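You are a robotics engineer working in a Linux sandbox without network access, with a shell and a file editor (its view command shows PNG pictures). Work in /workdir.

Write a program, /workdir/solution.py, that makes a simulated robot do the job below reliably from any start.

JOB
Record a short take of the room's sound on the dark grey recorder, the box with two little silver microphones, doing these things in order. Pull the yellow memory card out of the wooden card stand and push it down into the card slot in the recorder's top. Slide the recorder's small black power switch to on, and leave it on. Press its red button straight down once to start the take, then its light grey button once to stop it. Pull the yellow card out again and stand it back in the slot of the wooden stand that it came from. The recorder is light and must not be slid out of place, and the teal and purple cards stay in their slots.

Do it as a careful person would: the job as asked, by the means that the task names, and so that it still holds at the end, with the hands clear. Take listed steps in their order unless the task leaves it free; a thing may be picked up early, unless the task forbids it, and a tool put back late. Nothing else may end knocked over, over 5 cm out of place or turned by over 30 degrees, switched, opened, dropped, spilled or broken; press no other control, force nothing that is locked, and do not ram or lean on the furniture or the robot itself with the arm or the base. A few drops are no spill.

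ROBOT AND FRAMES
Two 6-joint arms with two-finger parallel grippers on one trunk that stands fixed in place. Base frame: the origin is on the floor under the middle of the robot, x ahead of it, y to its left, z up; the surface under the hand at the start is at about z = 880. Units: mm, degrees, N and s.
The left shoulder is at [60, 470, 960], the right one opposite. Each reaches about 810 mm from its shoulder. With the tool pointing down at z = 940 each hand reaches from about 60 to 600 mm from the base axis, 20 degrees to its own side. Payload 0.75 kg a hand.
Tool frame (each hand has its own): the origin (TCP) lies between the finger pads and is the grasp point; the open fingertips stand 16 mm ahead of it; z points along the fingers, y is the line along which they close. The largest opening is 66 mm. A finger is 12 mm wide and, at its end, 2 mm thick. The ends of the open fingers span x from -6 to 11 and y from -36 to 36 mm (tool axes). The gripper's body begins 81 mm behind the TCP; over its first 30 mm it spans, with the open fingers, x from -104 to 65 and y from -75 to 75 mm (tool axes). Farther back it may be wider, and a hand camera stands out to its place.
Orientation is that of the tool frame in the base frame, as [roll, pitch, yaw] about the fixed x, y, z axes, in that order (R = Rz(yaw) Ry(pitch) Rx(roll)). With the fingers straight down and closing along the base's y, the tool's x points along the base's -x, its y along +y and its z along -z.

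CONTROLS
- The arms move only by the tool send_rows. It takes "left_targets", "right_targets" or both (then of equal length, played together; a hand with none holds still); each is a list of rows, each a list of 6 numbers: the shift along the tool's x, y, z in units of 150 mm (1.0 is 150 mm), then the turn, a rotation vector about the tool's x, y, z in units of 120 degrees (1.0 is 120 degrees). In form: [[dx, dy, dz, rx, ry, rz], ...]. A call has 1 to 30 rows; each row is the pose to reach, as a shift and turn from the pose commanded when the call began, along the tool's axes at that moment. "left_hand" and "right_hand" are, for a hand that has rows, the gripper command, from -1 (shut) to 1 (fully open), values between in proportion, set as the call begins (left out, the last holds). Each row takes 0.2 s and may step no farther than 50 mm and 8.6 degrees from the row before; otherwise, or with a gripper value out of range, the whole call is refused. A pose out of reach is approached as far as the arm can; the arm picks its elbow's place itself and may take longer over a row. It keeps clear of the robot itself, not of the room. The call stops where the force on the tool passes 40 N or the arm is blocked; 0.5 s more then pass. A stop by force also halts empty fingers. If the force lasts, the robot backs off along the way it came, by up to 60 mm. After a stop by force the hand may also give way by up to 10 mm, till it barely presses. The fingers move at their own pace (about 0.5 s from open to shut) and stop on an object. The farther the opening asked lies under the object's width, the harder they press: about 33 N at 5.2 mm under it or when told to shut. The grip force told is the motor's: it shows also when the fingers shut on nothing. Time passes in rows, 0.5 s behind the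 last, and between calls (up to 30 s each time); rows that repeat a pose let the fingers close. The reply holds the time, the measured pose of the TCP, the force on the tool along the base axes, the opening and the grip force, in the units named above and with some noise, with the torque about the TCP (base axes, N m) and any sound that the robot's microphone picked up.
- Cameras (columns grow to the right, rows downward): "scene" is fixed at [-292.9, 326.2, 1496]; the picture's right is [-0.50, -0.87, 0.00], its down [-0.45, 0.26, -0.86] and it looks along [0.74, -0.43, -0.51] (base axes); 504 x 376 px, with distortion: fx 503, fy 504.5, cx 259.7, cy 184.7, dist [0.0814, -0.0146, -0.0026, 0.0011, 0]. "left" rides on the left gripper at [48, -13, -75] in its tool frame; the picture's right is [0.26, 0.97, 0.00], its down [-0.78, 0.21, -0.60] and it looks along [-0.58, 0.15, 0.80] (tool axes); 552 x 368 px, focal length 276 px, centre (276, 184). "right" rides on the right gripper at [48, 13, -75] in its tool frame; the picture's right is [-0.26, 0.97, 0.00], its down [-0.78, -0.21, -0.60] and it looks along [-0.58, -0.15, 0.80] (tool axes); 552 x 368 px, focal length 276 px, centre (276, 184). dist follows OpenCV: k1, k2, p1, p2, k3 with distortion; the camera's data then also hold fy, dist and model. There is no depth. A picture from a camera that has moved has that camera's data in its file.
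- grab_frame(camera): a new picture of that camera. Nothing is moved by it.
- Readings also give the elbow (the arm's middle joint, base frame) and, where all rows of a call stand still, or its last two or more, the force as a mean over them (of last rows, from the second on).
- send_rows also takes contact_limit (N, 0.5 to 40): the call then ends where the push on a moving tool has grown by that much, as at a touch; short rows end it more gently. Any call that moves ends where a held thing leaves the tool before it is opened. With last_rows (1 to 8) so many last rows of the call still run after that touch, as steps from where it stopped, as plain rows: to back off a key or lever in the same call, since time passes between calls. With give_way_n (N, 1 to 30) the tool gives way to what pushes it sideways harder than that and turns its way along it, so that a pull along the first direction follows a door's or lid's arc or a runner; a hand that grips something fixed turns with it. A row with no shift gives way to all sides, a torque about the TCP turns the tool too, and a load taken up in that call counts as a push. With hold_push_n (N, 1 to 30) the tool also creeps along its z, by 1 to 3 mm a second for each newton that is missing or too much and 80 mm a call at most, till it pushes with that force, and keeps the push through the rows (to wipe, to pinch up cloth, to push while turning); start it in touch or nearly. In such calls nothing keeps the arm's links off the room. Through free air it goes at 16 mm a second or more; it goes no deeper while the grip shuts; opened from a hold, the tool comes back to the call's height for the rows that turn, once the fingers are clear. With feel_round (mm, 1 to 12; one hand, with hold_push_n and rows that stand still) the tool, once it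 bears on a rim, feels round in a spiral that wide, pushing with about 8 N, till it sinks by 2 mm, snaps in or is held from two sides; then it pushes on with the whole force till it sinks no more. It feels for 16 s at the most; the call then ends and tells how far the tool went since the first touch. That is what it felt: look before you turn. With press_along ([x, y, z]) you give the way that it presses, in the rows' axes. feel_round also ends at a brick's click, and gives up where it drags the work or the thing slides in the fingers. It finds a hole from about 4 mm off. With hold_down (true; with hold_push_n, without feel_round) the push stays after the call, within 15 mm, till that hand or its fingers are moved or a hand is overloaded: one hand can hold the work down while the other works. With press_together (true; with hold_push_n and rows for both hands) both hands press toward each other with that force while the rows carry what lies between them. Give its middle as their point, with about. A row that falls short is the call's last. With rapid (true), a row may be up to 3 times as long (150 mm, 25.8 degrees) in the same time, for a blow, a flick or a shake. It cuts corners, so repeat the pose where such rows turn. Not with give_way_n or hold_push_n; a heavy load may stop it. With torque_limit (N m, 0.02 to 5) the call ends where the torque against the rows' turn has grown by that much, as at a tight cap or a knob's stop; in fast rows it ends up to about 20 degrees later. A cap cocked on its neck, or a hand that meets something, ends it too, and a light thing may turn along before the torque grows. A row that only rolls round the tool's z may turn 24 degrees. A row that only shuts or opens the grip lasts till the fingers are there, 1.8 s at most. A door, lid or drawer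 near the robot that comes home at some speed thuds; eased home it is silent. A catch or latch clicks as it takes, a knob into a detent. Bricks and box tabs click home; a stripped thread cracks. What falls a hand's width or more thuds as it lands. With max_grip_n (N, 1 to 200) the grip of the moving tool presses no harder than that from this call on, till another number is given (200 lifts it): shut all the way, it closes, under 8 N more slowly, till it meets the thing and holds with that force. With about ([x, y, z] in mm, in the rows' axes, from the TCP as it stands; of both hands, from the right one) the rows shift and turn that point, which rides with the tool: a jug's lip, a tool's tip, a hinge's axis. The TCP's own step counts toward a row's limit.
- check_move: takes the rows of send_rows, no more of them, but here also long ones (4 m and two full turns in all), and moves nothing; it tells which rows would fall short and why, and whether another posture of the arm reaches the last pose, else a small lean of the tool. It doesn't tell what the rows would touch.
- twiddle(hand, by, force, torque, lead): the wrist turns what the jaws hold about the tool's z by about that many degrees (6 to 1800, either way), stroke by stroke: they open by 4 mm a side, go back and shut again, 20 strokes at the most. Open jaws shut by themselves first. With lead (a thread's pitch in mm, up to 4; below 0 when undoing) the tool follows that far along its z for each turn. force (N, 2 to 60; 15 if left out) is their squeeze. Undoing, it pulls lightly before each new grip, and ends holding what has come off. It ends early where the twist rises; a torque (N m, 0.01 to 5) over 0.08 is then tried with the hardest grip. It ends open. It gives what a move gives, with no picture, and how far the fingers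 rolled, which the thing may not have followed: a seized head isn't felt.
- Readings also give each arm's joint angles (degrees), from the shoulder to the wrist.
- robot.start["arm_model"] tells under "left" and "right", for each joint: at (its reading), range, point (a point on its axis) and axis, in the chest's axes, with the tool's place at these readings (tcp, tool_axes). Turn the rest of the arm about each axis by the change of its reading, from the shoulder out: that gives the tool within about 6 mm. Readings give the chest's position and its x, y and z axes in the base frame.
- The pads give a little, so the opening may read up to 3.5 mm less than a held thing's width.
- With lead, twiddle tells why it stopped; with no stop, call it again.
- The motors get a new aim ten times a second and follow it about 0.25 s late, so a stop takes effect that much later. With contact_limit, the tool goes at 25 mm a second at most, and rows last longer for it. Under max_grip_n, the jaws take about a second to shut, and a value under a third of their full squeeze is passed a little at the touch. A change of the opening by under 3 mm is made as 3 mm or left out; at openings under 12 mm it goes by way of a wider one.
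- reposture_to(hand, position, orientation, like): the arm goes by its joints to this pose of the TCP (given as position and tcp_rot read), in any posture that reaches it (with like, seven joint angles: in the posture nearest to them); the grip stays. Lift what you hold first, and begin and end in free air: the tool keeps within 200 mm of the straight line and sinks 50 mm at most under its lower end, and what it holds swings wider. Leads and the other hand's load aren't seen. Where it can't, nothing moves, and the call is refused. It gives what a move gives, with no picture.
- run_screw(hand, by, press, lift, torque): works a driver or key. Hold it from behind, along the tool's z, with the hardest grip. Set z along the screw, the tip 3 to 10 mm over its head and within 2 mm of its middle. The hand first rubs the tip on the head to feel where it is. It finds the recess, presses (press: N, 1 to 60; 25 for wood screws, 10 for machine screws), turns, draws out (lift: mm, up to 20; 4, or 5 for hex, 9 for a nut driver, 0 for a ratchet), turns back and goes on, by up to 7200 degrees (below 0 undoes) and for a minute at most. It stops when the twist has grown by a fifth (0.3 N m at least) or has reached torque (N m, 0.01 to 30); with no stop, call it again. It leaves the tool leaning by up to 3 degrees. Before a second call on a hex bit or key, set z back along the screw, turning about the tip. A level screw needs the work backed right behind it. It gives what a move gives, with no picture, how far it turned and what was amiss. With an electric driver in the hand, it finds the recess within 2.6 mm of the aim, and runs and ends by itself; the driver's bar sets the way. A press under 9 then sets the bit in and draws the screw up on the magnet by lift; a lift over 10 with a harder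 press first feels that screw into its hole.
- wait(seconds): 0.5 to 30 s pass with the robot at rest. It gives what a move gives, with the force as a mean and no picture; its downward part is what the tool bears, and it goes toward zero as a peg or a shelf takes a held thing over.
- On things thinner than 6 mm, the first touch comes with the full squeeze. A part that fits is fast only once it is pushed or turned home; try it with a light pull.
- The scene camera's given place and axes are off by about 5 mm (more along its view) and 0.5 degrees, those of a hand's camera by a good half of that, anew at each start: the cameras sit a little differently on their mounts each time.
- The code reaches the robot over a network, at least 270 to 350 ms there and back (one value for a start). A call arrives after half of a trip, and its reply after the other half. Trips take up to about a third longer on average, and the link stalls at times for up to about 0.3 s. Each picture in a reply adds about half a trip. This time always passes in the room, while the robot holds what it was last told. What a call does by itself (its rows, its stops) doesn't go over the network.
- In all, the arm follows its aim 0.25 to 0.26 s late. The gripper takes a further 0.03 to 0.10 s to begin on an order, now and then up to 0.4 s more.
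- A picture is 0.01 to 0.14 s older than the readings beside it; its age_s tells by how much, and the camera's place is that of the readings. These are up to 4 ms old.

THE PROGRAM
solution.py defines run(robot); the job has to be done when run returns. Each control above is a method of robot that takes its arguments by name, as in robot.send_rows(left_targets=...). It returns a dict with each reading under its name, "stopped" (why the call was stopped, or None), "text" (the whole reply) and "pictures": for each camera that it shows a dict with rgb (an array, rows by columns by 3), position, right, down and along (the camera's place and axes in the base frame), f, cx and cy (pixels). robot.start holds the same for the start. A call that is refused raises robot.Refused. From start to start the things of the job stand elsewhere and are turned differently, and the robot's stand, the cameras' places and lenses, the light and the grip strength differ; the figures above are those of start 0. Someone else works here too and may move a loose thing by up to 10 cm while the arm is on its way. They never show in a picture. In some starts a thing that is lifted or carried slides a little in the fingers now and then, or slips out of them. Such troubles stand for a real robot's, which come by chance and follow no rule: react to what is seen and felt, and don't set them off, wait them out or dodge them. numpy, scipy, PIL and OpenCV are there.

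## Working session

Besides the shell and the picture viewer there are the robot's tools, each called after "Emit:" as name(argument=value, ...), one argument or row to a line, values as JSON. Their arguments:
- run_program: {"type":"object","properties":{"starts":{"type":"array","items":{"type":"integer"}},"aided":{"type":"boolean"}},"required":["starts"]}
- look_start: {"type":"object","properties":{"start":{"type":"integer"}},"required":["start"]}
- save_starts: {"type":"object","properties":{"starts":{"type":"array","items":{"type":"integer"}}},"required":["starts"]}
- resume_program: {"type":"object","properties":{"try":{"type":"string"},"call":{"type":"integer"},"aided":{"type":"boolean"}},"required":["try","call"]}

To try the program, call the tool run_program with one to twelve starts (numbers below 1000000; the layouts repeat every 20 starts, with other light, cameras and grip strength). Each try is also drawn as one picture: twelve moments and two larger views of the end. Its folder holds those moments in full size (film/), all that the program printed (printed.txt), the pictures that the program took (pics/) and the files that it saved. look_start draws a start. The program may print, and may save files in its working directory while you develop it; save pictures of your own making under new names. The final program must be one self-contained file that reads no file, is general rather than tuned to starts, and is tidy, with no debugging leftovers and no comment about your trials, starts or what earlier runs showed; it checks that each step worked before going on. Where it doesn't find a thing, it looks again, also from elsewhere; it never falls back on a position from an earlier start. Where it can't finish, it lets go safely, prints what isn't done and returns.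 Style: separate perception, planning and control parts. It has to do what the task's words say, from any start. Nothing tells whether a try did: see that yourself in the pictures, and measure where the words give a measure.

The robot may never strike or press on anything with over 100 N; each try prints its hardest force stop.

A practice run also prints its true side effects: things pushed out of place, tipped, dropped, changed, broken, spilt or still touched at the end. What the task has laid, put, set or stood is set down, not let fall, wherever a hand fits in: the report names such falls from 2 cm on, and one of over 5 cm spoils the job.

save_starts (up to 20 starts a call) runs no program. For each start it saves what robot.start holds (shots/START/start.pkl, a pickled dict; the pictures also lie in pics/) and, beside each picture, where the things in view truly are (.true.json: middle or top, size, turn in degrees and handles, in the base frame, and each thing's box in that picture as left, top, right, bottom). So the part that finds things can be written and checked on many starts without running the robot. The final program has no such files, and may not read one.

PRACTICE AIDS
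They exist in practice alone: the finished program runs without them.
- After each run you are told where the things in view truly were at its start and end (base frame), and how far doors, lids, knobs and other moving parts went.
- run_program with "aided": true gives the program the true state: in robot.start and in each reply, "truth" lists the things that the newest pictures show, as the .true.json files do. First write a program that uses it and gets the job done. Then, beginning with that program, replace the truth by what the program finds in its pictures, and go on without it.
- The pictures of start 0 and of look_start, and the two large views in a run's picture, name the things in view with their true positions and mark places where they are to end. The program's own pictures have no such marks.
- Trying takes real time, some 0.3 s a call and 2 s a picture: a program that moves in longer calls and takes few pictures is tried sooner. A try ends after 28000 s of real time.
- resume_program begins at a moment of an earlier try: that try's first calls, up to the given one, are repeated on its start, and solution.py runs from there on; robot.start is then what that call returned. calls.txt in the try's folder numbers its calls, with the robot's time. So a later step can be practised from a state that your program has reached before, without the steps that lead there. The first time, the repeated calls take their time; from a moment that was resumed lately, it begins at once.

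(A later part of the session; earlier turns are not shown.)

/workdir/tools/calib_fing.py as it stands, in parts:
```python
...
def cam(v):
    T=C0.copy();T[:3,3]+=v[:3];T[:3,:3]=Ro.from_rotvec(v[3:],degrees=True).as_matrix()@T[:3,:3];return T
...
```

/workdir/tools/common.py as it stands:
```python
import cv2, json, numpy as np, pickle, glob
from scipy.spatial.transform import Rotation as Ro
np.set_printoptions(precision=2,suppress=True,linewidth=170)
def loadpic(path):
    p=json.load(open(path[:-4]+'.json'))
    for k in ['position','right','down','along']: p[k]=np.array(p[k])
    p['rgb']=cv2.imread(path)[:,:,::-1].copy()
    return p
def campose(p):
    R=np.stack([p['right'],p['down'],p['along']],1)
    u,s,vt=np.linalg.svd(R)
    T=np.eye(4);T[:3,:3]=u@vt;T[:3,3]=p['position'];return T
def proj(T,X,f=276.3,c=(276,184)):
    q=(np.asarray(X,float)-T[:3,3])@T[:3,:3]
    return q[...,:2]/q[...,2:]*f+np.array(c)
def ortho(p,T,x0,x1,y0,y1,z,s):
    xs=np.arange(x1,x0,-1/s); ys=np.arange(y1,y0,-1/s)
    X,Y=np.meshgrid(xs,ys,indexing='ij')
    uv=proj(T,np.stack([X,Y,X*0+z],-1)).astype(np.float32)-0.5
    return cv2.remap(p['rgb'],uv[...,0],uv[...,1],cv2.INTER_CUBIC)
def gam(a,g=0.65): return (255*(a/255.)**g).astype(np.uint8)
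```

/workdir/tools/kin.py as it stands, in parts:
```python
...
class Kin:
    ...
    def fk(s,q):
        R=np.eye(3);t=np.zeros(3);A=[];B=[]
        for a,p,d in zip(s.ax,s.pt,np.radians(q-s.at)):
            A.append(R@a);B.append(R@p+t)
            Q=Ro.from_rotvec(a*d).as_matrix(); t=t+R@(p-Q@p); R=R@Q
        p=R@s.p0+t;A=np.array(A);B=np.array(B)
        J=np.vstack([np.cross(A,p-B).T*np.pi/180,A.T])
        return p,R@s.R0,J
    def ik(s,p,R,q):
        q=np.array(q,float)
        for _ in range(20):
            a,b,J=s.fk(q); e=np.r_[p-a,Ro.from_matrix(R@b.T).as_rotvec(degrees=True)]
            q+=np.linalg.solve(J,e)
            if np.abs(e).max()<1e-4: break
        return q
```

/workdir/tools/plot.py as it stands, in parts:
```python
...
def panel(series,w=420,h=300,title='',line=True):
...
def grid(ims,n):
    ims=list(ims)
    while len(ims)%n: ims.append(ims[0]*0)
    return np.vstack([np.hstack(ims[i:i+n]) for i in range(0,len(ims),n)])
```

```bash
cd /workdir; cat tools/exp_arm.py; echo -----; cat tools/calib_rec.py; echo -----; cat tools/calib_fing.py; echo ----; cat tools/fit0.py; ls runs/007_start7/pics; cat shots/7/pics/*scene.true.json | head -80
```

```text
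import numpy as np, pickle
from scipy.spatial.transform import Rotation as Ro
import numpy as np
from scipy.spatial.transform import Rotation as Ro
class Kin:
    def __init__(s,m,chest):
        k=[0,1,3,4,5,6]
        s.at=np.array(m['at'])[k]; s.pt=np.array(m['point'])[k]+chest; s.ax=np.array(m['axis'])[k]; s.ax/=np.linalg.norm(s.ax,axis=1)[:,None]
        s.p0=np.array(m['tcp'])+chest; u,_,v=np.linalg.svd(np.array(m['tool_axes']).T); s.R0=u@v
    def fk(s,q):
        R=np.eye(3);t=np.zeros(3);A=[];B=[]
        for a,p,d in zip(s.ax,s.pt,np.radians(q-s.at)):
            A.append(R@a);B.append(R@p+t)
            Q=Ro.from_rotvec(a*d).as_matrix(); t=t+R@(p-Q@p); R=R@Q
        p=R@s.p0+t;A=np.array(A);B=np.array(B)
        J=np.vstack([np.cross(A,p-B).T*np.pi/180,A.T])
        return p,R@s.R0,J
    def ik(s,p,R,q):
        q=np.array(q,float)
        for _ in range(20):
            a,b,J=s.fk(q); e=np.r_[p-a,Ro.from_matrix(R@b.T).as_rotvec(degrees=True)]
            q+=np.linalg.solve(J,e)
            if np.abs(e).max()<1e-4: break
        return q
def pose(r):
    return np.array(r['left_position']), Ro.from_euler('xyz',r['left_tcp_rot'],degrees=True).as_matrix()
def down(yaw,):
    return Ro.from_euler('xyz',[180,0,180+yaw],degrees=True).as_matrix()
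class Arm:
    def __init__(s,robot):
        s.robot=robot;r=robot.start;s.K=Kin(r['arm_model']['left'],np.array(r['chest position']));s.read(r);s.aim=s.K.ik(s.p,s.R,s.q);s.log=[]
    def read(s,r):
        s.p,s.R=pose(r);s.q=np.array(r['left_joint angles'])[[0,1,3,4,5,6]]
    def send(s,Q,tag='',**kw):
        p0,R0,_=s.K.fk(s.aim);rows=[]
        for q in Q:
            p,R,_=s.K.fk(q);rows.append(list(R0.T@(p-p0)/150)+list(Ro.from_matrix(R0.T@R).as_rotvec(degrees=True)/120))
        s.read(s.robot.send_rows(left_targets=rows,**kw));s.aim=np.array(Q[-1]);s.log.append((tag,s.aim.copy(),s.q.copy(),s.p.copy(),s.R.copy(),s.tip()))
    def tip(s): return s.p+s.R@[0,0,30]
    def J(s):
        p,R,J=s.K.fk(s.q);J=J.copy();J[:3]+=np.cross(J[3:].T*np.pi/180,R@[0,0,30]).T;return J
    def go(s,p,R):
        q=s.K.ik(np.array(p,float),R,s.aim);n=int(np.abs(q-s.aim).max()/3.5)+1
        s.send([s.aim+(q-s.aim)*k/n for k in range(1,n+1)])
def run(robot):
    A=Arm(robot);T={t['name']:t for t in robot.start['truth']}
    rec=np.array(T["recorder's card slot"]['top']);rng=np.random.default_rng(0)
    A.go([rec[0]-40,rec[1]+20,1060],down(0));A.go([rec[0]-20,rec[1],1020],down(-90))
    q0=A.aim.copy();D=np.array([.6,2.5,1.5,1,-1.5,1]);es=[]
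    for sg in (1,-1,1,-1):
        A.send([A.aim+(q0+sg*D-A.aim)*k/5 for k in range(1,6)]);es.append(A.aim-A.q)
    es=np.array(es);print('centre',np.round(es.mean(0),2),'half',np.round((es[0]+es[2]-es[1]-es[3])/4,2),np.round(es[:,1],2))
    c=es.mean(0)[1]
    a=A.aim.copy();a[1]=A.q[1]+c;A.send([a]);base=A.tip()
    for mode in range(4):
        kick=mode%2;act=[0,2,4] if mode<2 else [2,3,4]
        H=np.array([.1,0,.3,.05,.1,0]);last=np.zeros(6);E=[]
        for trial in range(6):
            tgt=base+rng.uniform(-2,2,3);row=[]
            for it in range(4):
                dq=np.zeros(6);dq[act]=np.linalg.solve(A.J()[:3,act],tgt-A.tip())
                big=np.abs(dq)*np.linalg.norm(A.J()[:3],axis=0)>np.array([.25,1,.8,.2,.2,1]);sg=np.where(big,np.sign(dq),last)
                a=A.aim+dq*big+(sg-last)*H;last=sg
                A.send([a-np.eye(6)[1]*.5,a] if kick else [a],tag=('fine',mode,trial,it,tgt));row.append(A.tip()-tgt)
            E.append(row)
        E=np.array(E);print('mode',mode,'xy rms',np.round(np.sqrt((E[...,:2]**2).sum(2).mean(0)),2),'z',np.round(np.sqrt((E[...,2]**2).mean(0)),2))
    for mode in range(2):
      for rep in range(2):
        for sg in (-1,1):
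            t0=A.tip();out=[]
            for k in range(4):
                act=[1,3,4] if mode==0 else [2,3,4]
                dq=np.zeros(6);dq[act]=np.linalg.solve(A.J()[:3,act],[0,0,4*sg]);a=A.aim+dq
                if mode==0: a[1]=A.q[1]+dq[1]+c+np.sign(dq[1])*1.2
                else: a[1]=A.q[1]+c
                A.send([a-np.eye(6)[1]*.5*(mode==1),a]);out.append(np.round(A.tip()-t0,1).tolist())
            print('descend',mode,sg,out)
    pickle.dump(A.log,open('log.pkl','wb'))
-----
import sys; sys.path.insert(0,'tools')
from common import *
from scipy.optimize import least_squares
from scipy.ndimage import map_coordinates, gaussian_filter1d
P0=dict(lx0=-42.5,lx1=42.5,ly0=-68.5,ly1=68.5,dx0=4,dx1=32,dy0=-21,dy1=70,dz=0.3,sw=2,sl=13,bw=9,bl=12.5,bz=4,bx=-28,gy=10,ry=55,kx=-34,ky=-60,kz=10)
def edges(p):
    E=[]
    def rect(x0,x1,y0,y1,z,kind,m,name):
        c=[(x0,y0),(x1,y0),(x1,y1),(x0,y1)]
        for i in range(4):
            a=np.array([*c[i],z],float);b=np.array([*c[(i+1)%4],z],float)
            E.append((a,b,kind,m,name+str(i)))
    rect(p['lx0'],p['lx1'],p['ly0'],p['ly1'],0,0,4,'line')
    rect(p['dx0'],p['dx1'],p['dy0'],p['dy1'],p['dz'],1,1.5,'disp')
    rect(25-p['sw'],25+p['sw'],-55-p['sl'],-55+p['sl'],0,1,1,'slot')
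    rect(p['bx']-p['bw'],p['bx']+p['bw'],p['gy']-p['bl'],p['gy']+p['bl'],p['bz'],-1,2,'grey')
    rect(p['bx']-p['bw'],p['bx']+p['bw'],p['ry']-p['bl'],p['ry']+p['bl'],p['bz'],-2,2,'red')
    E.append((np.array([p['kx'],p['ky']-4,p['kz']]),np.array([p['kx'],p['ky']+4,p['kz']]),0,0.5,'knob'))
    return E
E0=edges(P0)
FR=[np.linspace(m/np.linalg.norm(b-a),1-m/np.linalg.norm(b-a),max(2,int(np.linalg.norm(b-a)/2.5))) for a,b,k,m,n in E0]
def pts(p):
    X=[];D=[];K=[];N=[]
    for (a,b,k,m,n),fr in zip(edges(p),FR):
        for t in fr: X.append(a+(b-a)*t);D.append((b-a)/np.linalg.norm(b-a));K.append(k);N.append(n)
    return np.array(X),np.array(D),np.array(K),np.array(N)
def measure(rgb,T,X,D,K,rng):
    g=rgb.astype(np.float32).mean(2); red=rgb[...,0].astype(np.float32)
    uv=proj(T,X); t=proj(T,X+D*0.1)-uv; t/=np.linalg.norm(t,axis=1)[:,None]
    out=np.cross(D,[0,0,1]); o=proj(T,X+out*0.1)-uv
    n=np.stack([t[:,1],-t[:,0]],1); n*=np.sign((n*o).sum(1))[:,None]
    s=np.arange(-rng-3,rng+3.01,0.25); a=np.arange(-3,3.1,1)
    q=uv[:,None,None]+n[:,None,None]*s[None,:,None,None]+t[:,None,None]*a[None,None,:,None]-0.5
    pr=map_coordinates(g,[q[...,1],q[...,0]],order=1,mode='nearest').mean(2)
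    pr2=map_coordinates(red,[q[...,1],q[...,0]],order=1,mode='nearest').mean(2)
    pr[K==-2]=pr2[K==-2]
    d1=gaussian_filter1d(pr,2.5,axis=1,order=1)*4; d2=-gaussian_filter1d(pr,3.2,axis=1,order=2)*16
    r=np.where((K==0)[:,None],d2,d1*np.sign(K)[:,None])[:,12:-12]; ss=s[12:-12]
    i=r.argmax(1); ok=(i>0)&(i<len(ss)-1); i=np.clip(i,1,len(ss)-2); j=np.arange(len(i))
    a,b,c=r[j,i-1],r[j,i],r[j,i+1]
    off=ss[i]+0.25*0.5*(a-c)/(a-2*b+c-1e-9)
    ok&=(b>3)&(uv[:,0]>4)&(uv[:,0]<548)&(uv[:,1]>4)&(uv[:,1]<364)&(pr.max(1)>45)
    return uv+n*off[:,None],n,ok
def upd(T,v):
    U=np.eye(4);U[:3,:3]=Ro.from_rotvec(v[:3]/100).as_matrix();U[:3,3]=v[3:]
    return U@T
if __name__=='__main__':
    d='runs/002_start0/pics/'
    names=['002','004','007','016','019','024','026','029']
    pics=[loadpic(d+n+'_left.png') for n in names]
    Ts=[]
    for p in pics:
        T=campose(p);T[:3,3]-=[444,230,918];
        X,D,K,N=pts(P0)
        best=None
        for dx in [-6,-3,0,3,6]:
          for dy in [-4,0,4]:
            U=upd(T,np.array([0,0,-4.4,dx,dy,0]))
            for rng in [6,4,3,2]:
                m,n,ok=measure(p['rgb'],U,X,D,K,rng)
                f=lambda v:np.r_[((proj(upd(U,v),X[ok])-m[ok])*n[ok]).sum(1),v*0.1]
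                U=upd(U,least_squares(f,np.zeros(6),loss='cauchy',f_scale=rng/4,max_nfev=8).x)
            sc=(np.abs(((proj(U,X)-m)*n).sum(1))[ok]<0.6).sum()
            if best is None or sc>best[0]: best=(sc,U)
        Ts.append(best[1]);print(best[0])
    free=[k for k in P0 if k not in ('bx','gy','ry','ky')]
    p=dict(P0)
    for rng in [4,3,2,2,1.5]:
        X,D,K,N=pts(p)
        M=[measure(pc['rgb'],T,X,D,K,rng) for pc,T in zip(pics,Ts)]
        def f(v):
            q=dict(p);q.update(zip(free,v[:len(free)]));X=pts(q)[0]
            return np.concatenate([((proj(upd(T,v[len(free)+6*i:][:6]),X[ok])-m[ok])*n[ok]).sum(1) for i,(T,(m,n,ok)) in enumerate(zip(Ts,M))])
        r=least_squares(f,np.r_[[p[k] for k in free],np.zeros(6*len(Ts))],loss='cauchy',f_scale=0.3,max_nfev=30)
        p.update(zip(free,r.x));Ts=[upd(T,r.x[len(free)+6*i:][:6]) for i,T in enumerate(Ts)]
        print({k:round(float(v),2) for k,v in p.items()},np.median(np.abs(r.fun)))
    out=[]
    X,D,K,N=pts(p)
    for pc,T in zip(pics,Ts):
        T0=campose(pc);T0[:3,3]-=[444,230,918]
        print('cam err',T[:3,3]-T0[:3,3],Ro.from_matrix(T[:3,:3]@T0[:3,:3].T).as_rotvec(degrees=True))
        o=gam(ortho(pc,T,-65,65,-95,95,0,3)).copy()
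        for x in X: cv2.circle(o,(int(round((95-x[1])*3)),int(round((65-x[0])*3))),0,(0,255,0))
        out.append(o)
    cv2.imwrite('pics/a.png',np.vstack([np.hstack(out[:3]),np.hstack([out[3],out[6],out[7]])])[:,:,::-1])
    pickle.dump((names,Ts),open('tools/poses002.pkl','wb'))
-----
import sys; sys.path.insert(0,'tools')
from common import *
from scipy.optimize import least_squares
from scipy.ndimage import map_coordinates, gaussian_filter1d
r=np.array([0.256,0.967,0]);r/=np.linalg.norm(r);a=np.array([-0.577,0.153,0.802]);a-=r*(a@r);a/=np.linalg.norm(a)
C0=np.eye(4);C0[:3,:3]=np.stack([r,np.cross(a,r),a],1);C0[:3,3]=[48.4,-12.8,-75.4]
def cam(v):
    T=C0.copy();T[:3,3]+=v[:3];T[:3,:3]=Ro.from_rotvec(v[3:],degrees=True).as_matrix()@T[:3,:3];return T
def lines(g,w):
    zt,xf,sf,xn,tn,sx,sy,yf=g
    L=[]
    for s in (-1,1):
        y=lambda t:s*(w/2+t)
        L+=[([xn,y(tn),zt],[xn+45*sx,y(tn+45*sy),zt-45]),([xf,y(0),zt],[xn,y(0),zt]),([xf,y(0),zt],[xf-45*sf,y(yf),zt-45])]
    return np.array(L,float)
def dist(T,l,uv):
    a,b=proj(T,l);t=(b-a)/np.linalg.norm(b-a);return (uv-a)@np.array([t[1],-t[0]])
man=[[(0,126),(186,108)],[(186,108),(185,132)],[(185,132),(57,368)],[(362,152),(515,245)],[(362,152),(352,172)],[(352,172),(388,368)]]
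g0=np.array([16,-5,0.15,5,1,0.2,0.3,0])
f=lambda x:np.r_[np.concatenate([dist(cam(np.r_[x[8:],0,0,0]),l,np.array(m,float)) for l,m in zip(lines(x[:8],66),man)]),x[8:]*0.1,(x[0]-16),x[7]*3]
x=least_squares(f,np.r_[g0,0,0,0]).x;print(x);g=x[:8]
def measure(rgb,T,L,rng,use):
    G=rgb.astype(np.float32).mean(2);out=[]
    for k,l in enumerate(L):
        if k not in use: out.append(np.zeros((0,2)));continue
        fr=np.linspace(.2,.8,5) if k%3==1 else np.linspace(0.05,0.8,20)
        uv=proj(T,l[0]+(l[1]-l[0])*fr[:,None]);t=uv[-1]-uv[0];t/=np.linalg.norm(t);n=np.array([t[1],-t[0]])
        inside=proj(T,(L[k//3*3][1]+L[k//3*3+2][1])/2)
        if (inside-uv[0])@n>0:n=-n
        s=np.arange(-rng-3,rng+3.01,.25);q=uv[:,None,None]+n*s[None,:,None,None]+t*np.arange(-2,3)[None,None,:,None]-.5
        pr=map_coordinates(G,[q[...,1],q[...,0]],order=1,mode='nearest').mean(2)
        d=gaussian_filter1d(pr,2.5,axis=1,order=1)[:,12:-12]*4;ss=s[12:-12];i=d.argmax(1);ok=(i>0)&(i<len(ss)-1);i=np.clip(i,1,len(ss)-2);j=np.arange(len(i))
        a,b,c=d[j,i-1],d[j,i],d[j,i+1];off=ss[i]+.125*(a-c)/(a-2*b+c-1e-9);m=uv+n*off[:,None]
        ok&=(b>8)&(m[:,0]>4)&(m[:,0]<548)&(m[:,1]<364)&(pr[j,i+2]<60)
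        out.append(m[ok])
    return out
if __name__=='__main__':
    obs=[(i,pickle.load(open(f'shots/{i}/start.pkl','rb'))['pictures']['left']['rgb'],66,range(6)) for i in range(20)]
    d='runs/002_start0/pics/'
    obs+=[(0,loadpic(d+'012_left.png')['rgb'],66,range(6)),(0,loadpic(d+'019_left.png')['rgb'],16.7,[0,2,3,5])]
    V=np.zeros((20,6))
    for i,rgb,w,use in obs[:20]:
        for rng in [25,12,6,3]:
            M=measure(rgb,cam(V[i]),lines(g,w),rng,use)
            V[i,:3]=least_squares(lambda v:np.r_[np.concatenate([dist(cam(np.r_[v,0,0,0]),l,m) for l,m in zip(lines(g,w),M)]),v*.05],V[i,:3],loss='cauchy',f_scale=rng/6).x
    for rng in [5,3,2]:
        M=[measure(rgb,cam(V[i]),lines(g,w),rng,use) for i,rgb,w,use in obs]
        def f(x):
            W=x[8:].reshape(20,6)
            return np.r_[np.concatenate([dist(cam(W[i]),l,m) for (i,rgb,w,use),mm in zip(obs,M) for l,m in zip(lines(x[:8],w),mm)]),(W*[.1,.1,.1,.7,.7,.7]).ravel(),(x[0]-16)*3]
        r=least_squares(f,np.r_[g,V.ravel()],loss='soft_l1',f_scale=.3,max_nfev=25);g=r.x[:8];V=r.x[8:].reshape(20,6)
        np.set_printoptions(precision=3);print(g,np.median(abs(r.fun)))
    np.set_printoptions(precision=2);print(V,V.mean(0),V.std(0))
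    for (i,rgb,w,use),mm in list(zip(obs,M))[-4:]: print(i,w,[(len(m),round(float(np.mean(dist(cam(V[i]),l,m))),2)) for l,m in zip(lines(g,w),mm) if len(m)])
    pickle.dump((g,V),open('tools/fing.pkl','wb'))
----
import sys; sys.path.insert(0,'tools')
from calib_rec import *
PP=dict(P0);PP.update(lx0=-41.5,lx1=41.5,ly0=-70,ly1=70,dx0=6,dx1=34,dy0=-22,dy1=72,dz=0,sw=1.92,sl=12.92,bl=13,bz=3,kz=9)
X,D,KK,N=pts(PP); k=N!='knob'; X,D,KK=X[k],D[k],KK[k]
def fit(p,U):
    for rng in [6,4,3,2,2]:
        m,n,ok=measure(p['rgb'],U,X,D,KK,rng)
        f=lambda v:np.r_[((proj(upd(U,v),X[ok])-m[ok])*n[ok]).sum(1),v*0.02]
        U=upd(U,least_squares(f,np.zeros(6),loss='cauchy',f_scale=rng/6,max_nfev=8).x)
    return U,(np.abs(((proj(U,X)-m)*n).sum(1))[ok]<0.6).sum()
000_left.json
000_left.png
000_right.json
000_right.png
000_scene.json
000_scene.png
002_left.json
002_left.png
007_left.json
007_left.png
010_left.json
010_left.png
011_scene.json
011_scene.png
014_left.json
014_left.png
{"time_s": 0.0, "things": [{"name": "memory card", "centre": [543.0, 45.0, 902.0], "size": [24.0, 2.0, 32.0], "yaw": -90.0, "tilt": 0, "foot_top_z": [886.0, 918.0], "box": [306, 257, 308, 271]}, {"name": "recorder's card slot", "top": [588.0, 125.0, 906.0], "size": [26.0, 4.0], "yaw": -90.0}, {"name": "recorder power switch", "centre": [529.0, 120.0, 923.0], "moves": "slides", "axis": [1.0, 0.0, 0.0], "now": 0.0, "shut_open": [0.0, 12.0], "box": [296, 234, 301, 240]}, {"name": "recorder's red button", "centre": [535.0, 235.0, 920.0], "moves": "slides", "axis": [0.0, 0.0, -1.0], "now": -0.0, "shut_open": [0.0, 2.0], "box": [294, 206, 302, 212]}, {"name": "recorder's grey button", "centre": [535.0, 190.0, 920.0], "moves": "slides", "axis": [0.0, 0.0, -1.0], "now": -0.0, "shut_open": [0.0, 2.0], "box":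 [295, 216, 303, 224]}, {"name": "card stand's left slot", "top": [543.0, 45.0, 886.0], "size": [26.0, 4.0], "yaw": -90.0}, {"name": "effects channel fader", "centre": [367.0, -539.0, 939.0], "moves": "slides", "axis": [0.99, 0.04, 0.14], "now": -0.0, "shut_open": [0.0, 56.0]}, {"name": "aux channel fader", "centre": [365.0, -508.0, 939.0], "moves": "slides", "axis": [0.99, 0.04, 0.14], "now": -0.0, "shut_open": [0.0, 56.0]}, {"name": "main fader", "centre": [369.0, -600.0, 939.0], "moves": "slides", "axis": [0.99, 0.04, 0.14], "now": -0.0, "shut_open": [0.0, 56.0]}, {"name": "computer channel fader", "centre": [364.0, -477.0, 939.0], "moves": "slides", "axis": [0.99, 0.04, 0.14], "now": -0.0, "shut_open": [0.0, 56.0]}, {"name": "keys channel fader", "centre": [363.0, -446.0, 939.0], "moves": "slides", "axis": [0.99, 0.04, 0.14], "now": -0.0, "shut_open": [0.0, 56.0]}, {"name": "headphones", "centre": [490.0, 520.0, 917.0], "size": [165.0, 183.0, 73.0], "yaw": -70.0, "tilt": 0, "foot_top_z": [880.0, 953.0], "handles": [[570.0, 549.0, 897.0]], "box": [242, 134, 307, 179]}, {"name": "guitar channel fader", "centre": [361.0, -415.0, 939.0], "moves": "slides", "axis": [0.99, 0.04, 0.14], "now": -0.0, "shut_open": [0.0, 56.0]}, {"name": "effects pan knob", "centre": [460.0, -535.0, 951.0], "handles": [[460.0, -535.0, 952.0]], "moves": "turns", "axis": [0.14, 0.01, -0.99], "pivot": [460.0, -535.0, 946.0], "now": 135.0, "shut_open": [0.0, 270.0]}, {"name": "aux pan knob", "centre": [458.0, -504.0, 951.0], "handles": [[458.0, -504.0, 952.0]], "moves": "turns", "axis": [0.14, 0.01, -0.99], "pivot": [459.0, -504.0, 946.0], "now": 135.0, "shut_open": [0.0, 270.0]}, {"name": "computer pan knob", "centre": [457.0, -473.0, 951.0], "handles": [[457.0, -473.0, 952.0]], "moves": "turns",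 "axis": [0.14, 0.01, -0.99], "pivot": [458.0, -473.0, 946.0], "now": 135.0, "shut_open": [0.0, 270.0]}]}
```

View /workdir/start0/pics/000_scene.png

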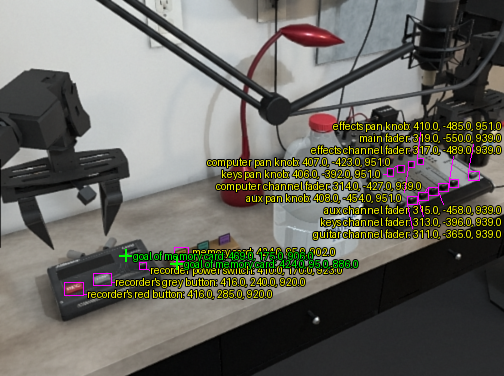

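```bash
cd /workdir; python -c "
import cv2,numpy as np
d='runs/007_start7/pics/'
a=[cv2.imread(d+n+'_left.png') for n in ['002','007','010','014']]
o=np.vstack([np.hstack(a[:2]),np.hstack(a[2:])])
cv2.imwrite('pics/a.png',cv2.resize(o,None,fx=1.4,fy=1.4,interpolation=cv2.INTER_CUBIC))
"; cat tools/plot.py; cat runs/007_start7/calls.txt | head -20
```

```text
import numpy as np, cv2
def panel(series,w=420,h=300,title='',line=True):
    im=np.full((h,w,3),255,np.uint8)
    xs=np.concatenate([s[0] for s in series]);ys=np.concatenate([s[1] for s in series])
    x0,x1,y0,y1=xs.min(),xs.max()+1e-9,ys.min(),ys.max()+1e-9
    f=lambda x,y:(int(45+(x-x0)/(x1-x0)*(w-55)),int(h-20-(y-y0)/(y1-y0)*(h-40)))
    for t in np.linspace(0,1,5):
        y=y0+t*(y1-y0);x=x0+t*(x1-x0)
        cv2.line(im,f(x0,y),f(x1,y),(225,)*3);cv2.putText(im,'%.2f'%y,(0,f(x0,y)[1]),0,0.35,(0,0,0))
        cv2.line(im,f(x,y0),f(x,y1),(225,)*3);cv2.putText(im,'%.2f'%x,(f(x,y0)[0]-20,h-5),0,0.35,(0,0,0))
    for (x,y),c in zip(series,[(200,0,0),(0,0,220),(0,150,0),(0,150,200),(150,0,150),(0,0,0)]*5):
        P=[f(a,b) for a,b in zip(x,y)]
        if line:
            for a,b in zip(P,P[1:]): cv2.line(im,a,b,c,1,cv2.LINE_AA)
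        for a in P: cv2.circle(im,a,2,c,-1)
    cv2.putText(im,title,(50,12),0,0.45,(0,0,0));return im
def grid(ims,n):
    ims=list(ims)
    while len(ims)%n: ims.append(ims[0]*0)
    return np.vstack([np.hstack(ims[i:i+n]) for i in range(0,len(ims),n)])
1 2.5 s send_rows
2 2.8 s grab_frame
3 8.9 s send_rows
4 11.8 s send_rows
5 13.8 s send_rows
6 14.2 s grab_frame
7 15.6 s send_rows
8 15.9 s grab_frame
9 16.4 s grab_frame
10 17.7 s send_rows
11 19.1 s send_rows
12 19.4 s grab_frame
13 20.9 s send_rows
14 22.4 s send_rows
15 23.8 s send_rows
16 25.2 s send_rows
17 26.6 s send_rows
18 28.0 s send_rows
19 29.4 s send_rows
20 30.9 s send_rows
```

View /workdir/pics/a.png

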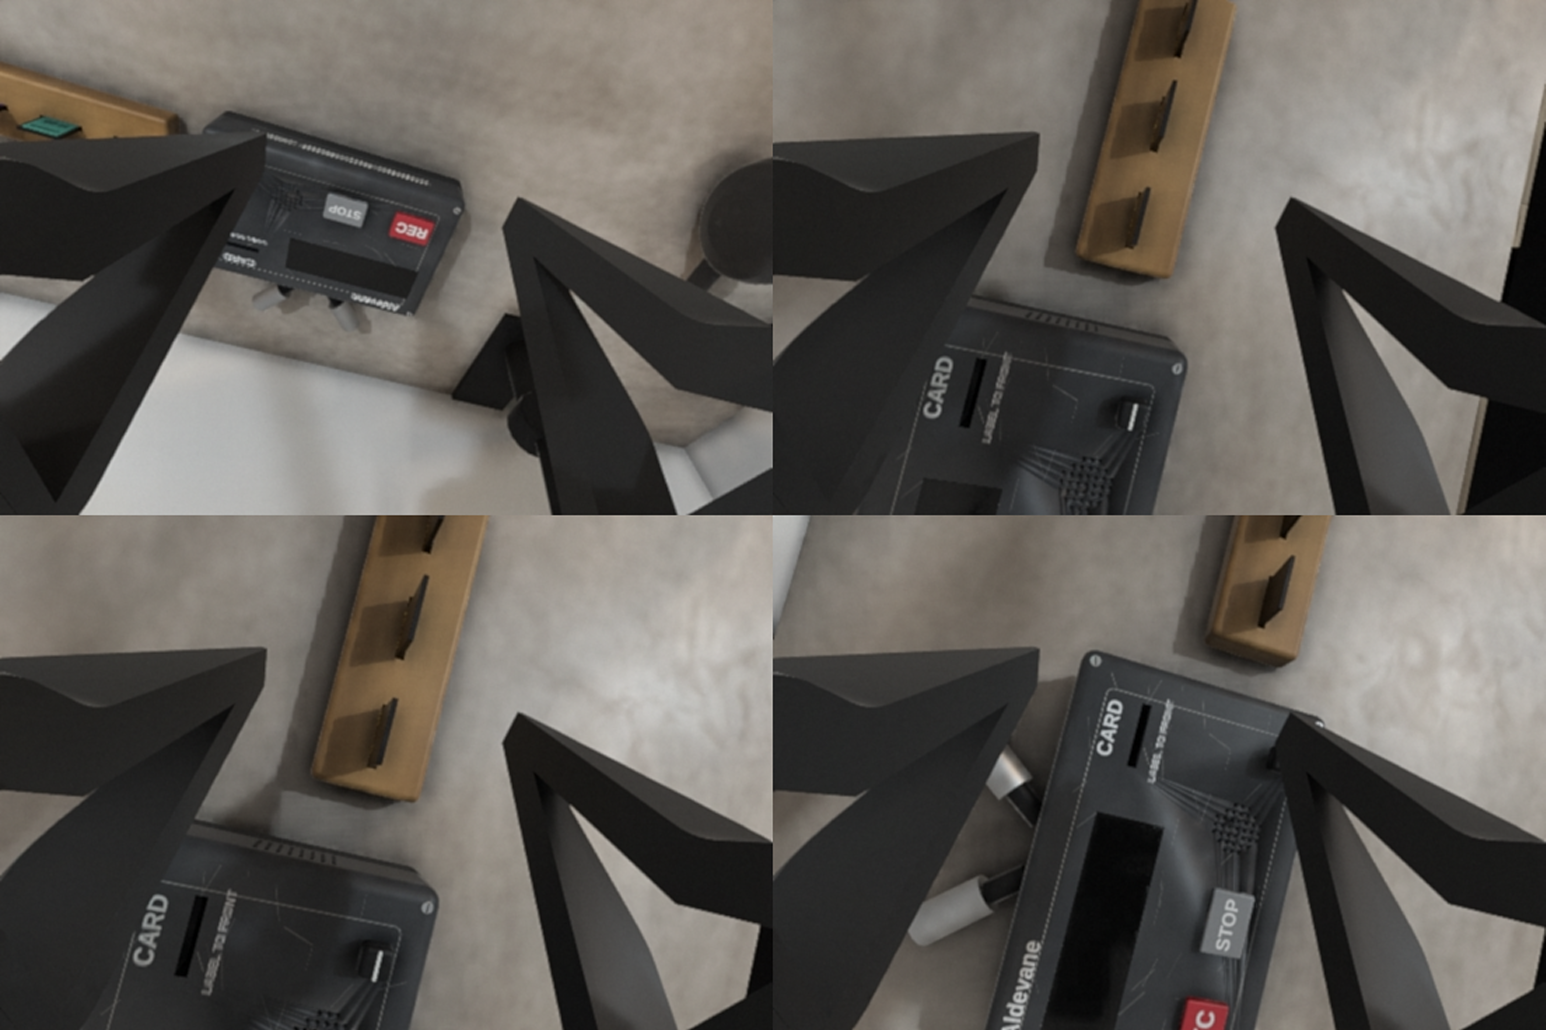

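```bash
cd /workdir; ls runs/002_start0/pics | grep left.png | tr '\n' ' '; cat runs/007_start7/pics/010_left.json; python -c "
import sys; sys.path.insert(0,'tools')
from common import *
from calib_fing import cam
g,V=pickle.load(open('tools/fing.pkl','rb'))
T=cam(V[0])
d='runs/002_start0/pics/'
out=[]
for n,w in [('016',66),('019',16.7),('021',0),('024',66)]:
    try: p=loadpic(d+n+'_left.png')
    except Exception as e: print(e); continue
    im=gam(p['rgb'],0.5).copy()
    for s in (-1,1):
        P=[]
        for z in (16,-55):
            t=(16-z)/45
            for x in (-1.86-16.3*t,7.93+9.3*t):
                for y in (0,2.27+19*t): P.append([x,s*(w/2+y),z])
        h=cv2.convexHull(proj(T,np.array(P)).astype(np.int32));cv2.polylines(im,[h],True,(0,255,0))
    out.append(im)
while len(out)<4: out.append(out[0]*0)
cv2.imwrite('pics/a.png',np.vstack([np.hstack(out[:2]),np.hstack(out[2:])])[:,:,::-1])
s=pickle.load(open('shots/7/start.pkl','rb'));print(s['arm_model']['left']['range'],s.keys(),s['pictures']['left'].keys(),s['pictures']['scene'].keys(), s['left_position'],s['left_tcp_rot'],s['left_joint angles'])
"; cat runs/002_start0/calls.txt | tr '\n' ';'
```

```text
000_left.png 002_left.png 004_left.png 007_left.png 009_left.png 012_left.png 014_left.png 016_left.png 019_left.png 021_left.png 024_left.png 026_left.png 029_left.png 031_left.png {"position": [558.9, 56.8, 1043.4], "right": [-0.9671, -0.2131, 0.1388], "down": [-0.2082, 0.9768, 0.0492], "along": [-0.146, 0.0186, -0.9891], "f": 276.3, "cx": 276.0, "cy": 184.0, "age_s": 0.028}[16.   -4.09  0.22  5.91 -0.48  0.06  0.87  1.81 -0.    1.3  -0.15]
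[[-175.0, 175.0], [-104.0, 70.0], [0.0, 0.0], [2.0, 178.0], [-175.0, 175.0], [-105.0, 126.0], [-175.0, 175.0]] dict_keys(['stopped', 'text', 'clock', 'left_position', 'left_tcp_rot', 'left_wrist_force', 'left_moment', 'left_opening', 'left_gripper_force', 'left_joint angles', 'left_elbow', 'right_position', 'right_tcp_rot', 'right_wrist_force', 'right_moment', 'right_opening', 'right_gripper_force', 'right_joint angles', 'right_elbow', 'chest position', 'chest axes', 'pictures', 'arm_model']) dict_keys(['position', 'right', 'down', 'along', 'f', 'cx', 'cy', 'age_s', 'rgb']) dict_keys(['position', 'right', 'down', 'along', 'f', 'cx', 'cy', 'fy', 'dist', 'model', 'age_s', 'rgb']) [394.1, 331.7, 1092.9] [179.8, -0.6, 179.9] [22.4, 1.2, 0.0, 82.3, 0.1, 97.1, 22.4]
1 1.9 s send_rows;2 2.2 s grab_frame;3 4.2 s send_rows;4 4.5 s grab_frame;5 6.1 s send_rows;6 6.5 s grab_frame;7 8.5 s send_rows;8 8.8 s grab_frame;9 12.4 s send_rows;10 12.7 s grab_frame;11 14.3 s send_rows;12 14.6 s grab_frame;13 16.6 s send_rows;14 17.0 s grab_frame;15 18.4 s send_rows;16 18.7 s grab_frame;17 20.3 s send_rows;18 20.6 s grab_frame;19 24.4 s send_rows;20 24.7 s grab_frame;21 28.3 s send_rows;22 28.6 s grab_frame;23 29.9 s send_rows;24 30.3 s grab_frame;25 32.1 s send_rows;26 32.5 s grab_frame;27 33.0 s grab_frame;
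```

View /workdir/pics/a.png

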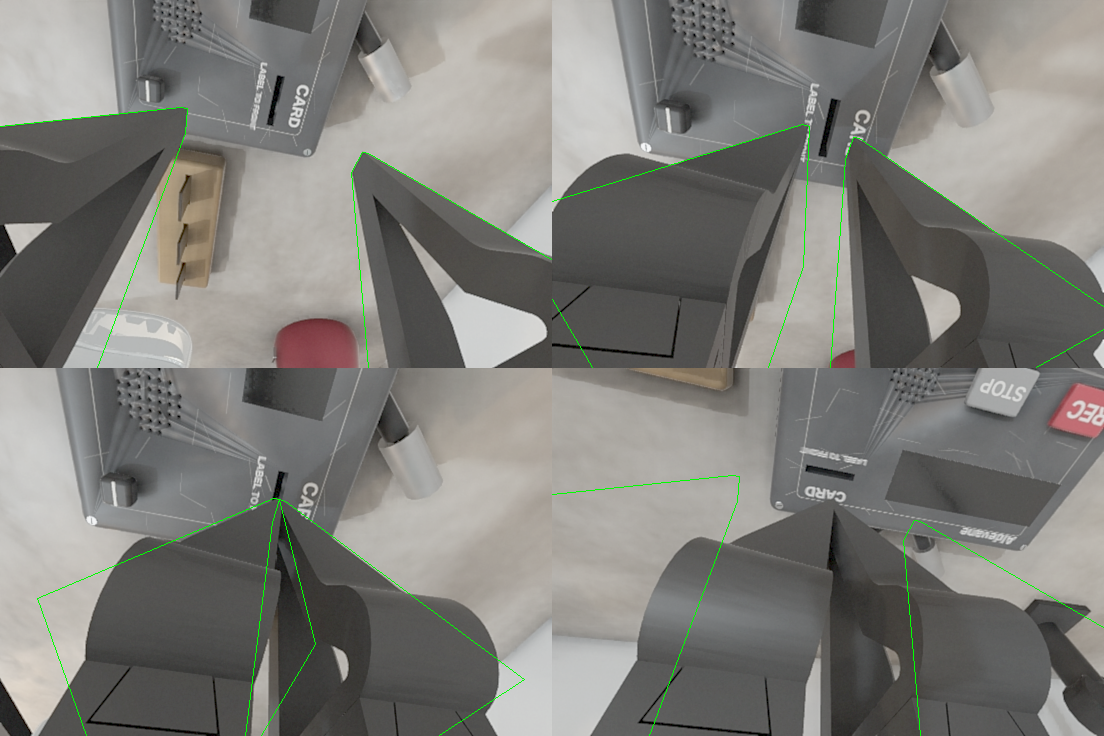

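```bash
cd /workdir; python -c "
import sys; sys.path.insert(0,'tools')
from common import *
for r in ['003_start0','004_start0','005_start7','006_start7']:
    for f in glob.glob('runs/'+r+'/*.pkl'):
        L=pickle.load(open(f,'rb'));print(f,type(L),len(L));x=L[1] if isinstance(L,list) else L
        print([ (type(a).__name__, list(a.keys()) if isinstance(a,dict) else np.shape(a) if not isinstance(a,(tuple,str)) else a) for a in (x if not isinstance(x,dict) else [x])])
"
```

```text
runs/003_start0/log.pkl <class 'tuple'> 3
[('list', (125,)), ('dict', ['left', 'right']), ('dict', ['stopped', 'text', 'clock', 'left_position', 'left_tcp_rot', 'left_wrist_force', 'left_moment', 'left_opening', 'left_gripper_force', 'left_joint angles', 'left_elbow', 'right_position', 'right_tcp_rot', 'right_wrist_force', 'right_moment', 'right_opening', 'right_gripper_force', 'right_joint angles', 'right_elbow', 'chest position', 'chest axes', 'arm_model'])]
runs/004_start0/log.pkl <class 'tuple'> 3
[('list', (197,)), ('dict', ['left', 'right']), ('dict', ['stopped', 'text', 'clock', 'left_position', 'left_tcp_rot', 'left_wrist_force', 'left_moment', 'left_opening', 'left_gripper_force', 'left_joint angles', 'left_elbow', 'right_position', 'right_tcp_rot', 'right_wrist_force', 'right_moment', 'right_opening', 'right_gripper_force', 'right_joint angles', 'right_elbow', 'chest position', 'chest axes', 'arm_model'])]
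runs/006_start7/log.pkl <class 'list'> 150
[('str', ''), ('ndarray', (6,)), ('ndarray', (6,)), ('ndarray', (3,)), ('ndarray', (3, 3)), ('ndarray', (3,))]
```

```bash
cd /workdir; python -c "
import sys; sys.path.insert(0,'tools')
from common import *
L,m,s=pickle.load(open('runs/004_start0/log.pkl','rb'))
x=L[3];print(type(x), [ (type(a).__name__, list(a.keys()) if isinstance(a,dict) else a) for a in x] if not isinstance(x,dict) else x)
L,m,s=pickle.load(open('runs/003_start0/log.pkl','rb'))
x=L[3];print(type(x), [ (type(a).__name__, list(a.keys())[:3] if isinstance(a,dict) else a) for a in x] if not isinstance(x,dict) else x)
"
```

```text
<class 'dict'> {'P': array([ 459.71,  174.48, 1012.2 ]), 'R': array([[-0.  , -1.  , -0.01],
       [-1.  , -0.  ,  0.01],
       [-0.01,  0.01, -1.  ]]), 'r': {'stopped': None, 'text': "clock: 7.1\nleft_position: [458.7, 173.6, 1015.1]\nleft_tcp_rot: [179.6, 0.4, -90.1]\nleft_wrist_force: [-12.3, 9.2, -3.6]\nleft_moment: [-0.02, 0.04, 0.01]\nleft_opening: 66.0\nleft_gripper_force: 0.0\nleft_joint angles: [36.7, 29.5, 0.0, 56.0, 0.0, 95.0, 126.5]\nleft_elbow: [220.0, 351.1, 1192.1]\nright_position: [299.1, -470.8, 1037.2]\nright_tcp_rot: [179.9, -0.5, 179.7]\nright_wrist_force: [-0.1, 0.8, 0.2]\nright_moment: [-0.06, 0.0, -0.03]\nright_opening: 66.0\nright_gripper_force: 0.1\nright_joint angles: [-0.2, -22.2, 0.0, 116.7, 0.1, 86.0, 0.1]\nright_elbow: [2.1, -470.1, 1259.9]\nleft joints allow a turn about the tool's z of: [300.0, -40.0]\nchest position: [-0.2, -0.0, 959.9]\nchest axes: [[1.0, 0.0, 0.0], [0.0, 1.0, 0.0], [0.0, 0.0, 1.0]]", 'clock': 7.1, 'left_position': [458.7, 173.6, 1015.1], 'left_tcp_rot': [179.6, 0.4, -90.1], 'left_wrist_force': [-12.3, 9.2, -3.6], 'left_moment': [-0.02, 0.04, 0.01], 'left_opening': 66.0, 'left_gripper_force':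 0.0, 'left_joint angles': [36.7, 29.5, 0.0, 56.0, 0.0, 95.0, 126.5], 'left_elbow': [220.0, 351.1, 1192.1], 'right_position': [299.1, -470.8, 1037.2], 'right_tcp_rot': [179.9, -0.5, 179.7], 'right_wrist_force': [-0.1, 0.8, 0.2], 'right_moment': [-0.06, 0.0, -0.03], 'right_opening': 66.0, 'right_gripper_force': 0.1, 'right_joint angles': [-0.2, -22.2, 0.0, 116.7, 0.1, 86.0, 0.1], 'right_elbow': [2.1, -470.1, 1259.9], "left joints allow a turn about the tool's z of": [300.0, -40.0], 'chest position': [-0.2, -0.0, 959.9], 'chest axes': [[1.0, 0.0, 0.0], [0.0, 1.0, 0.0], [0.0, 0.0, 1.0]]}}
<class 'dict'> {'P': array([ 459.,  175., 1000.]), 'R': array([[-0., -1., -0.],
       [-1.,  0.,  0.],
       [ 0.,  0., -1.]]), 'r': {'stopped': None, 'text': "clock: 10.7\nleft_position: [459.8, 172.5, 1001.6]\nleft_tcp_rot: [179.7, 0.2, -90.0]\nleft_wrist_force: [9.6, -6.9, 6.8]\nleft_moment: [0.18, 0.37, -0.03]\nleft_opening: 66.0\nleft_gripper_force: 0.0\nleft_joint angles: [36.6, 29.6, 0.0, 58.5, 0.0, 92.3, 126.6]\nleft_elbow: [219.9, 351.0, 1192.1]\nright_position: [299.2, -470.8, 1037.2]\nright_tcp_rot: [179.9, -0.5, 179.6]\nright_wrist_force: [0.3, 0.4, -0.2]\nright_moment: [-0.02, -0.02, 0.0]\nright_opening: 66.0\nright_gripper_force: 0.1\nright_joint angles: [-0.2, -22.2, 0.0, 116.7, 0.1, 86.0, 0.1]\nright_elbow: [2.1, -470.1, 1259.9]\nleft joints allow a turn about the tool's z of: [300.0, -40.0]\nchest position: [-0.2, -0.0, 959.9]\nchest axes: [[1.0, 0.0, 0.0], [0.0, 1.0, 0.0], [0.0, 0.0, 1.0]]", 'clock': 10.7, 'left_position': [459.8, 172.5, 1001.6], 'left_tcp_rot': [179.7, 0.2, -90.0], 'left_wrist_force': [9.6, -6.9, 6.8], 'left_moment': [0.18, 0.37, -0.03], 'left_opening': 66.0, 'left_gripper_force': 0.0, 'left_joint angles': [36.6, 29.6, 0.0, 58.5, 0.0, 92.3, 126.6], 'left_elbow':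 [219.9, 351.0, 1192.1], 'right_position': [299.2, -470.8, 1037.2], 'right_tcp_rot': [179.9, -0.5, 179.6], 'right_wrist_force': [0.3, 0.4, -0.2], 'right_moment': [-0.02, -0.02, 0.0], 'right_opening': 66.0, 'right_gripper_force': 0.1, 'right_joint angles': [-0.2, -22.2, 0.0, 116.7, 0.1, 86.0, 0.1], 'right_elbow': [2.1, -470.1, 1259.9], "left joints allow a turn about the tool's z of": [300.0, -40.0], 'chest position': [-0.2, -0.0, 959.9], 'chest axes': [[1.0, 0.0, 0.0], [0.0, 1.0, 0.0], [0.0, 0.0, 1.0]]}, 'pic': {'position': array([ 472.2,  123.6, 1076.2]), 'right': array([-0.97, -0.26,  0.  ]), 'down': array([-0.2 ,  0.77,  0.6 ]), 'along': array([-0.16,  0.58, -0.8 ]), 'f': 276.3, 'cx': 276.0, 'cy': 184.0, 'age_s': 0.026, 'rgb': array([[[125, 118, 109],
        [126, 118, 109],
        [128, 121, 111],
        ...,
        [170, 167, 160],
        [170, 166, 160],
        [170, 166, 160]],

       [[128, 120, 110],
        [128, 120, 110],
        [128, 120, 110],
        ...,
        [170, 167, 160],
        [170, 166, 159],
        [171, 167, 161]],

       [[128, 121, 110],
        [128, 121, 111],
        [128, 120, 110],
        ...,
        [168, 165, 158],
        [169, 166, 159],
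        [171, 168, 161]],

       ...,

       [[ 29,  28,  27],
        [ 25,  24,  23],
        [ 28,  27,  26],
        ...,
        [ 22,  22,  21],
        [ 22,  21,  20],
        [ 22,  21,  19]],

       [[ 30,  30,  29],
        [ 25,  25,  23],
        [ 24,  24,  22],
        ...,
        [ 23,  21,  21],
        [ 22,  21,  20],
        [ 22,  22,  21]],

       [[ 30,  30,  28],
        [ 27,  27,  25],
        [ 23,  22,  20],
        ...,
        [ 23,  22,  21],
        [ 23,  22,  21],
        [ 23,  22,  21]]], shape=(368, 552, 3), dtype=uint8)}}
```

```bash
cd /workdir; cat > tools/stiff.py <<'E'
import sys; sys.path.insert(0,'tools')
from common import *
from kin import Kin
from plot import *
L,m,s=pickle.load(open('runs/004_start0/log.pkl','rb'))
K=Kin(m['left'],np.array(s['chest position']))
E=[];T=[]
for x in L:
    r=x['r'];q=np.array(r['left_joint angles'])[[0,1,3,4,5,6]]
    a=K.ik(x['P'],x['R'],q);p,R,J=K.fk(q)
    J=J.copy();J[:3]*=180/np.pi/1000
    T.append(J.T@np.r_[r['left_wrist_force'],r['left_moment']]);E.append(a-q)
E=np.array(E);T=np.array(T)
print('ptp e',np.ptp(E,axis=0),'ptp tau',np.ptp(T,axis=0))
for j in range(6): print(j,np.polyfit(E[:,j],T[:,j],1),np.corrcoef(E[:,j],T[:,j])[0,1])
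cv2.imwrite('pics/a.png',grid([panel([(E[:,j],T[:,j])],line=False,title=str(j),w=330,h=240) for j in range(6)],3))
E
python tools/stiff.py
```

```text
ptp e [0.52 2.9  1.8  0.85 1.5  0.7 ] ptp tau [ 1.67  6.36 14.    0.77 10.43  0.17]
0 [-0.55  0.  ] -0.1930644528907666
1 [-0.15  0.15] -0.05216895017145727
2 [0.32 0.39] 0.03498238874077532
3 [-0.18  0.05] -0.15082264453187788
4 [-2.94  0.63] -0.3731234239136501
5 [-0.02 -0.  ] -0.060215084189638786
```

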